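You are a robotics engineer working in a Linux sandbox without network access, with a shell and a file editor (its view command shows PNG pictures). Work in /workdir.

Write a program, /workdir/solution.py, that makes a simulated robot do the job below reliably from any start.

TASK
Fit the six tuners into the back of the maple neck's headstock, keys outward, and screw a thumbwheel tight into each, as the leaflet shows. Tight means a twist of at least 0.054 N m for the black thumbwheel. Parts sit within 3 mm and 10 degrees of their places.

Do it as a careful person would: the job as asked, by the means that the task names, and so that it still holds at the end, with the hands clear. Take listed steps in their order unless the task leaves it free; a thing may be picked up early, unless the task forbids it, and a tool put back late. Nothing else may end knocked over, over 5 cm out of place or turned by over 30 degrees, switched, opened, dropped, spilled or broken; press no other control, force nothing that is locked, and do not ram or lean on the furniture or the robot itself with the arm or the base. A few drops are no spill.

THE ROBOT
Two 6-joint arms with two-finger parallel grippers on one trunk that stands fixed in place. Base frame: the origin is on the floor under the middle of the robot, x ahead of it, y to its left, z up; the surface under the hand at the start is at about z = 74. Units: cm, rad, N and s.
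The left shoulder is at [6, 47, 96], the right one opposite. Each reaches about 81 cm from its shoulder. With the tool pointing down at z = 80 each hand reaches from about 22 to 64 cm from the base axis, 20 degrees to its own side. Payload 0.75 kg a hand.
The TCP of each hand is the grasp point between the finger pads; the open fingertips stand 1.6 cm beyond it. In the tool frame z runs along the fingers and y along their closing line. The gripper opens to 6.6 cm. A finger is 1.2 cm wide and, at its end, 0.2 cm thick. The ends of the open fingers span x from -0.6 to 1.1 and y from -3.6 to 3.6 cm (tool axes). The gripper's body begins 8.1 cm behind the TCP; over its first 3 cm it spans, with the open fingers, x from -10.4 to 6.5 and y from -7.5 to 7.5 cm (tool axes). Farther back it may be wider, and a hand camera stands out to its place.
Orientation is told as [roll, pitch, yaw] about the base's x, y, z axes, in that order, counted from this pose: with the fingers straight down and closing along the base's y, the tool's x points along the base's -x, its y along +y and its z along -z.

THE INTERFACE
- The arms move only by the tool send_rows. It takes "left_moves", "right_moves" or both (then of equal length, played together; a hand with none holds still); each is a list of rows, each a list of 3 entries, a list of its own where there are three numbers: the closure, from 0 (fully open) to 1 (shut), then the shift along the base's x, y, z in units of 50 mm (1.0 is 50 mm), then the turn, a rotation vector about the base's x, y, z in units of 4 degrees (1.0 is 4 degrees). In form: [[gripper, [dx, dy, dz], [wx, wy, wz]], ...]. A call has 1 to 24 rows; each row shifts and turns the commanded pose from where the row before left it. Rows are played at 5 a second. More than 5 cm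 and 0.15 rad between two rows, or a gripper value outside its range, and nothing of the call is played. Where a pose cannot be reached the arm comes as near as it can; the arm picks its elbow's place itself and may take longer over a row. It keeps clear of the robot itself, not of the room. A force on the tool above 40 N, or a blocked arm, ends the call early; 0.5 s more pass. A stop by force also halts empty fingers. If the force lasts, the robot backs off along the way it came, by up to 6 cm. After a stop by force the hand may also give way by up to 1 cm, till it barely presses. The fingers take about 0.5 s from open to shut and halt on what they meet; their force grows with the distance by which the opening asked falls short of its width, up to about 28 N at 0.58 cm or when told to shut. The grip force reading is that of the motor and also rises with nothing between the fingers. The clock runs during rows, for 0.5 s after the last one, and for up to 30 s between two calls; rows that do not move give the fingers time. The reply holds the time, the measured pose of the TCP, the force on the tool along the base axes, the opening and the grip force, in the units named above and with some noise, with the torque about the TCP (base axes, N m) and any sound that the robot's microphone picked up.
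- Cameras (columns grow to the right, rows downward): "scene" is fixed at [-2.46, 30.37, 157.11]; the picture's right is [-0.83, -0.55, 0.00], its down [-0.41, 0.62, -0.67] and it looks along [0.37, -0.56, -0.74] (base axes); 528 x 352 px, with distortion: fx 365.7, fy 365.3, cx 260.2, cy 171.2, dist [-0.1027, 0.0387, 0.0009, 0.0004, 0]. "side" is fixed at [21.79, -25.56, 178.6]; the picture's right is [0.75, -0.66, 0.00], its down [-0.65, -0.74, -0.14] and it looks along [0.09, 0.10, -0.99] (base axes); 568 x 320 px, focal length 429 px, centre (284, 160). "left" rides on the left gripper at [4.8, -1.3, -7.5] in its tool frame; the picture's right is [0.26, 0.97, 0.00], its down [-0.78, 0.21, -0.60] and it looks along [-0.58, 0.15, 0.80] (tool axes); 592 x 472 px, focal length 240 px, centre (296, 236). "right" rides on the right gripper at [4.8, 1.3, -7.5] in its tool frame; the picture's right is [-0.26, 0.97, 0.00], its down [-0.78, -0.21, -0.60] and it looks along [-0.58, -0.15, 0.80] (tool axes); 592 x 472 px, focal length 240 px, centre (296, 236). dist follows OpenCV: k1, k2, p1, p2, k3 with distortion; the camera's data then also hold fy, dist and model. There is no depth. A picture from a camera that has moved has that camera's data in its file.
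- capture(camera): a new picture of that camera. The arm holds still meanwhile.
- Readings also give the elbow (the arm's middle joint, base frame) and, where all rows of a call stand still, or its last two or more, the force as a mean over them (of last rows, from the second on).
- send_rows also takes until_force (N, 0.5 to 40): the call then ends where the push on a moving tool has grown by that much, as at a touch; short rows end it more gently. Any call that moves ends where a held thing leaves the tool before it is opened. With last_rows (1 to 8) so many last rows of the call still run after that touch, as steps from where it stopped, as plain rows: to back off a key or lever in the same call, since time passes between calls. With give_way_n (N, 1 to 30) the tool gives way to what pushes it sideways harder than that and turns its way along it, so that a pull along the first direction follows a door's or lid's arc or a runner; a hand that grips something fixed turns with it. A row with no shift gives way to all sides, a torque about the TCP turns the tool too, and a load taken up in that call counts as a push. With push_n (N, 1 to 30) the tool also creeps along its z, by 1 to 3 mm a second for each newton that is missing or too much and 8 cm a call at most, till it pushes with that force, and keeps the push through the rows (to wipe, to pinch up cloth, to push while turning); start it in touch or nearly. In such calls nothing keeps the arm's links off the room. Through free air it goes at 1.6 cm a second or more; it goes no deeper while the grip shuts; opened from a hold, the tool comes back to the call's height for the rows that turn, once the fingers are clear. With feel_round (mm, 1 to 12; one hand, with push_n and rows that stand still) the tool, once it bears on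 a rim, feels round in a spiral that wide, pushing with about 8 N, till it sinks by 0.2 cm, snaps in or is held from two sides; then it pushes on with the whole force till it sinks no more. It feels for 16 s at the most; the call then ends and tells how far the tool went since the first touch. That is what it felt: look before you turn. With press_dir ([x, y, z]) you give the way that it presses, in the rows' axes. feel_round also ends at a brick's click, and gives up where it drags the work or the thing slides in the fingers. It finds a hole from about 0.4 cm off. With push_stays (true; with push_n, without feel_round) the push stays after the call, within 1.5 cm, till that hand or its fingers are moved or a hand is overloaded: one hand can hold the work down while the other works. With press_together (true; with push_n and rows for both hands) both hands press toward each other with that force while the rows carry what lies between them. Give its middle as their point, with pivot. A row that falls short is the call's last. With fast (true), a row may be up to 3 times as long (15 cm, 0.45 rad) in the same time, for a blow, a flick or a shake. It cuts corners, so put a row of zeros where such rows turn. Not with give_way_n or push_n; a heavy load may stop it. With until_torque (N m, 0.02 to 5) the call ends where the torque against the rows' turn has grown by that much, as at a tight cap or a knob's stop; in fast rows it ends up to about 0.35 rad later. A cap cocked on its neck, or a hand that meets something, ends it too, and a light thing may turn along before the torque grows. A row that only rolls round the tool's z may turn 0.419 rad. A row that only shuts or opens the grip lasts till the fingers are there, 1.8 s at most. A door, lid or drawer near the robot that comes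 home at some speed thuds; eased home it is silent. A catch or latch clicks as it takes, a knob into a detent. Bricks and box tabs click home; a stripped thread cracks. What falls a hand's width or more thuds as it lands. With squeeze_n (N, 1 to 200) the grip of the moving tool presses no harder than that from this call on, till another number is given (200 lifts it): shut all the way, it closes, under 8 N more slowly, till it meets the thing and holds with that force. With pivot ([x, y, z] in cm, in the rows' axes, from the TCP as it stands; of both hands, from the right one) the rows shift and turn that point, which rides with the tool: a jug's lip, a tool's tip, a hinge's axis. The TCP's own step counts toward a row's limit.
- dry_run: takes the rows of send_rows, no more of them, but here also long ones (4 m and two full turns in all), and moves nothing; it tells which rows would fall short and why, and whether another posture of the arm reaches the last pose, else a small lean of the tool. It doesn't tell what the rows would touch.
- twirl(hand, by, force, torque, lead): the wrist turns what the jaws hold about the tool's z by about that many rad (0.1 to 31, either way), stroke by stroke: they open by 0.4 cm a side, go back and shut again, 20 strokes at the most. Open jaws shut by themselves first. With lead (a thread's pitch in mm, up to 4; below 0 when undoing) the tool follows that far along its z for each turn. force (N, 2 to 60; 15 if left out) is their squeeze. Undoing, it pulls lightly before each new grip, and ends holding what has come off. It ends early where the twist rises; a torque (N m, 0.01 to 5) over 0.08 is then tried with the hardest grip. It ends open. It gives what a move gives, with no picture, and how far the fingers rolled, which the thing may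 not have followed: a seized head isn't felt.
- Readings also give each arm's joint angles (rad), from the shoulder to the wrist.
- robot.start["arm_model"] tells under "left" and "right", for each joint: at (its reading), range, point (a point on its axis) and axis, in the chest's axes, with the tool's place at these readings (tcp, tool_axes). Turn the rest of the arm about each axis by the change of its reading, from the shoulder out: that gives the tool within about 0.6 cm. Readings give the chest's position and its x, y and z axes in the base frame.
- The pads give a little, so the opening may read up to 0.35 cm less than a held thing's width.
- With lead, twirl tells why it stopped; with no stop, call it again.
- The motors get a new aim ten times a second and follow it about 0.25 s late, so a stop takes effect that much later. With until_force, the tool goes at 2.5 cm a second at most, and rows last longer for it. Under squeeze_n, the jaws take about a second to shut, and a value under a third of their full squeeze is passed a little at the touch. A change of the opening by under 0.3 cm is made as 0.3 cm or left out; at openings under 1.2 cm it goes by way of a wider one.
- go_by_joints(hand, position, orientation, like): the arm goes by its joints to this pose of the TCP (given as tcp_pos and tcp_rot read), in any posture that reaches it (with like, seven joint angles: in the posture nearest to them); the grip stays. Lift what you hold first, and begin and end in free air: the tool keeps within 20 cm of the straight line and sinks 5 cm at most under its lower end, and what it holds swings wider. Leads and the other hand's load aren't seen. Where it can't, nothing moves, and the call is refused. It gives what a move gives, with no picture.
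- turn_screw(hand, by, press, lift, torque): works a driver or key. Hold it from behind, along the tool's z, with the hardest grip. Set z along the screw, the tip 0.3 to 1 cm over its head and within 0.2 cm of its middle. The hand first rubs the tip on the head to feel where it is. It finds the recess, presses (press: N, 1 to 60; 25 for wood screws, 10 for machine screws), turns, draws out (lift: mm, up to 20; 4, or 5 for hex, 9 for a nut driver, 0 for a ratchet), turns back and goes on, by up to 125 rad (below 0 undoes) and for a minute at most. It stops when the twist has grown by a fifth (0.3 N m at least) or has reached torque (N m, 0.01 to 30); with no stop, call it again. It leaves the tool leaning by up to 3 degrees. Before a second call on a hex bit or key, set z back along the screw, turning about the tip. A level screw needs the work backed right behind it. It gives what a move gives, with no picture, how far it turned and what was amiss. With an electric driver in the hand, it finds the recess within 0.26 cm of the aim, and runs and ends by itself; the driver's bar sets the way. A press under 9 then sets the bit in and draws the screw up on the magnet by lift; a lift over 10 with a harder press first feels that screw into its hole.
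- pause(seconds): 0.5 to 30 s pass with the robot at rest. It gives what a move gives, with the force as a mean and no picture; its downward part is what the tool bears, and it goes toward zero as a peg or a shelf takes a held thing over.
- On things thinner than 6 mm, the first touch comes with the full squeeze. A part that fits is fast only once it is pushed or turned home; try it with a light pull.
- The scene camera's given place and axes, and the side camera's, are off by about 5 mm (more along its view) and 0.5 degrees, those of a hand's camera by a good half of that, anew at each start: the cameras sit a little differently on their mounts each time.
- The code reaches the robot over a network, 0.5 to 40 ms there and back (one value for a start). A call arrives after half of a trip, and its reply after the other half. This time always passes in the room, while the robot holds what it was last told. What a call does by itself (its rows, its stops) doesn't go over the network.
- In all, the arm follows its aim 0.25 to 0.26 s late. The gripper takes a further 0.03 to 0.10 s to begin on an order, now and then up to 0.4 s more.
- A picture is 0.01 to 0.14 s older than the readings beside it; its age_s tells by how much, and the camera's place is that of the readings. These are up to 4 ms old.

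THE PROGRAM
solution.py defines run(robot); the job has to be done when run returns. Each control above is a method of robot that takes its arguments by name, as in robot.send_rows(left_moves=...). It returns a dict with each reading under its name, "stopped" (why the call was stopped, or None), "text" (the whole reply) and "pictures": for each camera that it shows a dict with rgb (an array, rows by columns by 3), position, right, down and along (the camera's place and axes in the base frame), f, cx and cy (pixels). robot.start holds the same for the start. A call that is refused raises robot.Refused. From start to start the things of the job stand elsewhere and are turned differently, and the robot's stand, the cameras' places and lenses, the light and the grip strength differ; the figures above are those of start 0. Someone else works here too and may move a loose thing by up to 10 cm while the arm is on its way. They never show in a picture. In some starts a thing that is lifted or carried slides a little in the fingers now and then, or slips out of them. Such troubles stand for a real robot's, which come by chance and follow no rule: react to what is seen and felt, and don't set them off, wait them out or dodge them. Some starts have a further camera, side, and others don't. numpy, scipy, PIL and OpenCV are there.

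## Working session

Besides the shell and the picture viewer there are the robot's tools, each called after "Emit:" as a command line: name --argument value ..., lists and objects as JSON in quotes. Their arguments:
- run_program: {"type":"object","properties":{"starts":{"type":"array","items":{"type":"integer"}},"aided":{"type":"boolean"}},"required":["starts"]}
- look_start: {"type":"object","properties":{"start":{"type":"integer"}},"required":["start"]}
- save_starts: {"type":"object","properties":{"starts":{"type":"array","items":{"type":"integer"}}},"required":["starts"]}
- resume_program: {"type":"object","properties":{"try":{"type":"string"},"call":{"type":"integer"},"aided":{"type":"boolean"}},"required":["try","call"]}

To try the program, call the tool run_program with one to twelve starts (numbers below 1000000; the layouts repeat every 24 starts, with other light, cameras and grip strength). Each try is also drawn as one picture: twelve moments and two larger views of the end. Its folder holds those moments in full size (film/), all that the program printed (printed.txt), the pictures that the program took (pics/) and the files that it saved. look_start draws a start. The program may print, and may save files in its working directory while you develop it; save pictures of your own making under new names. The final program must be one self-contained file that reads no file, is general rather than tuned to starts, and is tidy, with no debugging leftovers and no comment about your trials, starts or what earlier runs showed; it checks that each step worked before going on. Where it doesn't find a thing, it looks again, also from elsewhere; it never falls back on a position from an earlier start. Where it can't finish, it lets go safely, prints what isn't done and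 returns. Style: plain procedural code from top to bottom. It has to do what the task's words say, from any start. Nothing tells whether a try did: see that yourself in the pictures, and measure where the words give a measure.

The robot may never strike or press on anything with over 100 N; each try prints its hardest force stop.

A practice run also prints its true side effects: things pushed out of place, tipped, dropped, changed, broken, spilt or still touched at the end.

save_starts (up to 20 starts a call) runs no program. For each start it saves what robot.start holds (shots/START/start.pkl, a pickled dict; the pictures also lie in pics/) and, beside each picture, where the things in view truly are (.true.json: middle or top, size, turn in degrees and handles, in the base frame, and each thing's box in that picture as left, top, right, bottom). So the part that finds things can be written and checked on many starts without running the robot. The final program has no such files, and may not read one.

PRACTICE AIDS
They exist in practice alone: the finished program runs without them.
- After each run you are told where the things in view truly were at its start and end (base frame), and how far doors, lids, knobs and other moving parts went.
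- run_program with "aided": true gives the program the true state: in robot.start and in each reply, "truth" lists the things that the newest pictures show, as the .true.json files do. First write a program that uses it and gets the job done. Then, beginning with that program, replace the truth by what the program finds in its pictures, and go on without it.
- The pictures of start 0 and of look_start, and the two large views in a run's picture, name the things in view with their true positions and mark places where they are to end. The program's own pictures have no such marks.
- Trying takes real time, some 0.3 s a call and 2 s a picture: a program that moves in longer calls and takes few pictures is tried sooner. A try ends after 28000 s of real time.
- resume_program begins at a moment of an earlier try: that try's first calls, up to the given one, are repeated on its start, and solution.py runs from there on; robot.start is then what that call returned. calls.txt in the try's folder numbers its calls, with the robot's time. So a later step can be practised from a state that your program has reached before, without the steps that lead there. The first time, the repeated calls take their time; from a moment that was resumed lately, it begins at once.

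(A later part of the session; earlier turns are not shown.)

Emit:
run_program --starts '[4,1,3,9]' --aided true

```text
start 4: the program ran to its end; ended at 322 s after 175 calls; force stops 0; side effects: none; picture: runs/029_start4/film.png
truly, at the start (base frame, cm): treble side tuner middle [43.1, 3.8, 76.6], turned -88.0 degrees; treble side tuner middle [43.4, -1.7, 76.6], turned -88.0 degrees; treble side tuner middle [43.6, -7.2, 76.6], turned -88.0 degrees; bass side tuner middle [35.8, 3.5, 76.6], turned -88.0 degrees; bass side tuner middle [36.0, -2.0, 76.6], turned -88.0 degrees; bass side tuner middle [36.3, -7.5, 76.6], turned -88.0 degrees; black thumbwheel middle [29.0, -26.9, 74.8], turned -49.0 degrees; black thumbwheel middle [34.0, -29.1, 75.6], turned -123.0 degrees; black thumbwheel middle [46.0, -42.0, 74.8], turned 51.0 degrees; black thumbwheel middle [32.7, -40.8, 74.8], turned -32.0 degrees; black thumbwheel middle [30.6, -15.2, 74.8], turned 65.0 degrees; black thumbwheel middle [47.1, -31.1, 74.8], turned -91.0 degrees; tuner block middle [39.7, -2.0, 75.6], turned -88.0 degrees; thumbwheel block middle [38.3, -27.0, 74.8], turned -90.0 degrees; maple guitar neck middle [54.3, -29.2, 77.6], turned -90.0 degrees; red tape gun middle [45.7, 19.4, 76.9], turned 2.0 degrees
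truly, at the end (base frame, cm): treble side tuner middle [43.1, 3.8, 76.6], turned -88.0 degrees; treble side tuner middle [57.9, 7.5, 75.8], turned -70.0 degrees; treble side tuner middle [43.5, -7.2, 76.6], turned -88.0 degrees; bass side tuner middle [35.8, 3.5, 76.6], turned -88.0 degrees; bass side tuner middle [36.0, -2.0, 76.6], turned -88.0 degrees; bass side tuner middle [36.2, -7.5, 76.6], turned -88.0 degrees; black thumbwheel middle [29.0, -26.9, 74.8], turned -49.0 degrees; black thumbwheel middle [34.0, -29.1, 75.6], turned -123.0 degrees; black thumbwheel middle [32.7, -40.8, 74.8], turned -32.0 degrees; black thumbwheel middle [30.6, -15.2, 74.8], turned 65.0 degrees; black thumbwheel middle [47.1, -31.1, 74.8], turned -91.0 degrees; tuner block middle [39.7, -2.1, 75.6], turned -88.0 degrees; thumbwheel block middle [38.3, -27.0, 74.8], turned -90.0 degrees; maple guitar neck middle [54.2, -29.3, 77.6], turned -90.0 degrees; tuner leaflet middle [72.8, -17.7, 87.3], turned -95.0 degrees; red tape gun middle [45.7, 19.4, 76.9], turned 2.0 degrees
truly, parts that move: brown carton right bottom flap turns from 90 (shut) to 0 (open) degrees: -0 at the start, -0 to -0 on the way, -0 at the end; brown carton back bottom flap turns from 90 (shut) to 0 (open) degrees: 0 at the start, 0 to 0 on the way, 0 at the end

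start 1: the program crashed; ended at 316 s after 171 calls; force stops 0; side effects: none; picture: runs/029_start1/film.png
truly, at the start (base frame, cm): treble side tuner middle [41.5, 3.9, 76.6], turned -83.0 degrees; treble side tuner middle [42.2, -1.5, 76.6], turned -83.0 degrees; treble side tuner middle [42.8, -7.0, 76.6], turned -83.0 degrees; bass side tuner middle [34.2, 3.1, 76.6], turned -83.0 degrees; bass side tuner middle [34.9, -2.4, 76.6], turned -83.0 degrees; bass side tuner middle [35.5, -7.8, 76.6], turned -83.0 degrees; black thumbwheel middle [28.1, -25.0, 74.8], turned 85.0 degrees; black thumbwheel middle [46.0, -22.6, 74.8], turned 74.0 degrees; black thumbwheel middle [40.6, -18.7, 74.8], turned 134.0 degrees; black thumbwheel middle [39.2, -39.5, 74.8], turned -108.0 degrees; black thumbwheel middle [39.5, -44.3, 74.8], turned 42.0 degrees; black thumbwheel middle [46.9, -34.7, 74.8], turned -142.0 degrees; tuner block middle [38.5, -2.1, 75.6], turned -83.0 degrees; red tape gun middle [45.7, 19.4, 76.9], turned 2.0 degrees; thumbwheel block middle [38.3, -27.0, 74.8], turned -90.0 degrees; maple guitar neck middle [54.3, -29.2, 77.6], turned -90.0 degrees
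truly, at the end (base frame, cm): treble side tuner middle [41.5, 3.9, 76.6], turned -83.0 degrees; treble side tuner middle [62.5, 0.9, 75.8], turned -157.0 degrees; treble side tuner middle [42.8, -7.0, 76.6], turned -83.0 degrees; bass side tuner middle [34.2, 3.1, 76.6], turned -83.0 degrees; bass side tuner middle [34.9, -2.4, 76.6], turned -83.0 degrees; bass side tuner middle [35.5, -7.8, 76.6], turned -83.0 degrees; black thumbwheel middle [28.1, -25.0, 74.8], turned 85.0 degrees; black thumbwheel middle [46.0, -22.6, 74.8], turned 74.0 degrees; black thumbwheel middle [40.6, -18.7, 74.8], turned 134.0 degrees; black thumbwheel middle [39.2, -39.5, 74.8], turned -108.0 degrees; black thumbwheel middle [39.5, -44.3, 74.8], turned 42.0 degrees; tuner block middle [38.5, -2.1, 75.6], turned -83.0 degrees; red tape gun middle [45.7, 19.4, 76.9], turned 2.0 degrees; maple guitar neck middle [54.3, -29.1, 77.6], turned -90.0 degrees; tuner leaflet middle [71.9, -28.2, 87.3], turned -91.0 degrees; thumbwheel block middle [38.3, -27.0, 74.8], turned -90.0 degrees
truly, parts that move: brown carton right bottom flap turns from 90 (shut) to 0 (open) degrees: -0 at the start, -0 to -0 on the way, -0 at the end; brown carton back bottom flap turns from 90 (shut) to 0 (open) degrees: 0 at the start, 0 to 0 on the way, 0 at the end
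Traceback (most recent call last):
  File "solution.py", line 1611, in run
    part=bench.tuners[hole] or [p for p in bench.loose if p.point[2]>78.3][-1];bench.tuners[hole]=None
                               ~~~~~~~~~~~~~~~~~~~~~~~~~~~~~~~~~~~~~~~~~~~^^^^
IndexError: list index out of range

start 3: the program ran to its end; ended at 726 s after 452 calls; force stops 0; side effects: none; picture: runs/029_start3/film.png
truly, at the start (base frame, cm): treble side tuner middle [39.3, 2.8, 76.6], turned -95.0 degrees; treble side tuner middle [38.7, -2.7, 76.6], turned -95.0 degrees; treble side tuner middle [38.2, -8.2, 76.6], turned -95.0 degrees; bass side tuner middle [31.9, 3.5, 76.6], turned -95.0 degrees; bass side tuner middle [31.4, -2.0, 76.6], turned -95.0 degrees; bass side tuner middle [30.9, -7.5, 76.6], turned -95.0 degrees; black thumbwheel middle [29.3, -21.4, 74.8], turned 71.0 degrees; black thumbwheel middle [39.4, -37.8, 74.8], turned -60.0 degrees; black thumbwheel middle [30.3, -16.9, 74.8], turned -54.0 degrees; black thumbwheel middle [47.0, -15.1, 74.8], turned 176.0 degrees; black thumbwheel middle [47.1, -28.5, 74.8], turned -32.0 degrees; black thumbwheel middle [28.7, -28.7, 74.8], turned -87.0 degrees; tuner block middle [35.1, -2.5, 75.6], turned -95.0 degrees; red tape gun middle [45.7, 19.4, 76.9], turned 2.0 degrees; thumbwheel block middle [38.3, -27.0, 74.8], turned -90.0 degrees; maple guitar neck middle [54.3, -29.2, 77.6], turned -90.0 degrees
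truly, at the end (base frame, cm): treble side tuner middle [58.6, -8.4, 78.0], turned -90.0 degrees; treble side tuner middle [38.7, -2.7, 76.6], turned -95.0 degrees; treble side tuner middle [38.2, -8.2, 76.6], turned -95.0 degrees; bass side tuner middle [31.9, 3.5, 76.6], turned -95.0 degrees; bass side tuner middle [31.4, -2.0, 76.6], turned -95.0 degrees; bass side tuner middle [30.9, -7.5, 76.6], turned -95.0 degrees; black thumbwheel middle [29.3, -21.4, 74.8], turned 71.0 degrees; black thumbwheel middle [30.3, -16.9, 74.8], turned -54.0 degrees; black thumbwheel middle [47.0, -15.1, 74.8], turned 176.0 degrees; black thumbwheel middle [47.1, -28.5, 74.8], turned -32.0 degrees; black thumbwheel middle [28.7, -28.7, 74.8], turned -87.0 degrees; tuner leaflet middle [71.2, -11.8, 87.3], turned -88.0 degrees; tuner block middle [35.1, -2.5, 75.6], turned -95.0 degrees; maple guitar neck middle [54.3, -29.1, 77.6], turned -90.0 degrees; thumbwheel block middle [38.3, -27.0, 74.8], turned -90.0 degrees; red tape gun middle [45.7, 19.4, 76.9], turned 2.0 degrees
truly, parts that move: brown carton right bottom flap turns from 90 (shut) to 0 (open) degrees: -0 at the start, -0 to -0 on the way, -0 at the end; brown carton back bottom flap turns from 90 (shut) to 0 (open) degrees: 0 at the start, 0 to 0 on the way, 0 at the end; brown carton right wall turns from 90 (shut) to 0 (open) degrees: 2 at the start, 2 to 2 on the way, 2 at the end

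start 9: the program ran to its end; ended at 295 s after 134 calls; force stops 1, the hardest at 40 N; side effects: none; picture: runs/029_start9/film.png
truly, at the start (base frame, cm): treble side tuner middle [41.1, 0.3, 76.6], turned -91.0 degrees; treble side tuner middle [41.0, -5.2, 76.6], turned -91.0 degrees; treble side tuner middle [41.0, -10.7, 76.6], turned -91.0 degrees; bass side tuner middle [33.7, 0.3, 76.6], turned -91.0 degrees; bass side tuner middle [33.7, -5.2, 76.6], turned -91.0 degrees; bass side tuner middle [33.6, -10.7, 76.6], turned -91.0 degrees; black thumbwheel middle [46.5, -18.6, 74.8], turned -58.0 degrees; black thumbwheel middle [42.4, -17.8, 74.8], turned 161.0 degrees; black thumbwheel middle [37.9, -37.3, 74.8], turned -131.0 degrees; black thumbwheel middle [46.2, -24.5, 74.8], turned 177.0 degrees; black thumbwheel middle [46.9, -29.3, 74.8], turned 4.0 degrees; black thumbwheel middle [45.8, -38.4, 74.8], turned 147.0 degrees; thumbwheel block middle [38.3, -27.0, 74.8], turned -90.0 degrees; tuner block middle [37.4, -5.4, 75.6], turned -91.0 degrees; maple guitar neck middle [54.3, -29.2, 77.6], turned -90.0 degrees; red tape gun middle [45.6, 19.4, 76.9], turned 2.0 degrees
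truly, at the end (base frame, cm): treble side tuner middle [55.4, -3.5, 79.5], turned -164.0 degrees; treble side tuner middle [41.0, -5.2, 76.6], turned -91.0 degrees; treble side tuner middle [41.0, -10.7, 76.6], turned -91.0 degrees; bass side tuner middle [33.7, 0.3, 76.6], turned -91.0 degrees; bass side tuner middle [33.7, -5.2, 76.6], turned -91.0 degrees; bass side tuner middle [33.6, -10.7, 76.6], turned -91.0 degrees; black thumbwheel middle [42.4, -17.8, 74.8], turned 161.0 degrees; black thumbwheel middle [46.9, -29.3, 74.8], turned 4.0 degrees; black thumbwheel middle [45.8, -38.4, 74.8], turned 147.0 degrees; tuner block middle [37.4, -5.4, 75.6], turned -91.0 degrees; tuner leaflet middle [71.6, -19.4, 87.3], turned -94.0 degrees; red tape gun middle [45.6, 19.4, 76.9], turned 2.0 degrees; maple guitar neck middle [54.3, -29.1, 77.6], turned -90.0 degrees; thumbwheel block middle [35.9, -28.0, 74.8], turned -89.0 degrees; brown carton right bottom flap middle [34.8, 39.0, 74.4], turned to -0.0 degrees (shut 90.0, open 0.0); brown carton back bottom flap middle [34.4, 42.5, 75.1], turned to 0.0 degrees (shut 90.0, open 0.0)
truly, parts that move: brown carton right bottom flap turns from 90 (shut) to 0 (open) degrees: -0 at the start, -0 to -0 on the way, -0 at the end; brown carton back bottom flap turns from 90 (shut) to 0 (open) degrees: 0 at the start, 0 to 0 on the way, 0 at the end
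```

```bash
cd /workdir; ls; wc -l src/*; ls runs | tail -20
```

```text
b.sh
e1.py
e10.py
e11.py
e12.py
e13.py
e2.py
e3.py
e4.py
e5.py
e6.py
e7.py
e8.py
e9.py
ed.py
lib0.py
lib1.py
lib1_old.py
list.py
mk.py
mod0.py
mont.py
o1.txt
o2.txt
off.py
pics
rs.py
runs
sh.py
sheet.py
shots
sight.pkl
sol.py
solution.py
src
src_v1
start0
t1.py
t10.py
t11.py
t2.py
t20.py
t21.py
t22.py
t23.py
t24.py
t25.py
t26.py
t27.py
t28.py
t29.py
t3.py
t30.py
t31.py
t32.py
t33.py
t34.py
t4.py
t40.py
t41.py
t42.py
t43.py
t44.py
t45.py
t46.py
t47.py
t48.py
t49.py
t5.py
t50.py
t51.py
t52.py
t53.py
t54.py
t55.py
t56.py
t57.py
t58.py
t6.py
t7.py
t8.py
t9.py
v
vis0.py
   60 src/a_head.py
  280 src/b_arm.py
  232 src/c_cam.py
   98 src/d_parts.py
  271 src/e_find.py
  177 src/f_plan.py
  107 src/g_look.py
  268 src/h_work.py
   27 src/x1.py
   11 src/x2.py
    9 src/x3.py
   23 src/x4.py
   11 src/x5.py
    6 src/x6.py
   14 src/x7.py
   21 src/x8.py
   30 src/x9.py
   89 src/z_dev.py
 1734 total
019_start19
020_start1
021_start1
022_start1
023_start0
023_start12
023_start4
024_start12
024_start4
025_start4
026_start4
027_start0
027_start12
027_start15
027_start4
028_start0
029_start1
029_start3
029_start4
029_start9
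```

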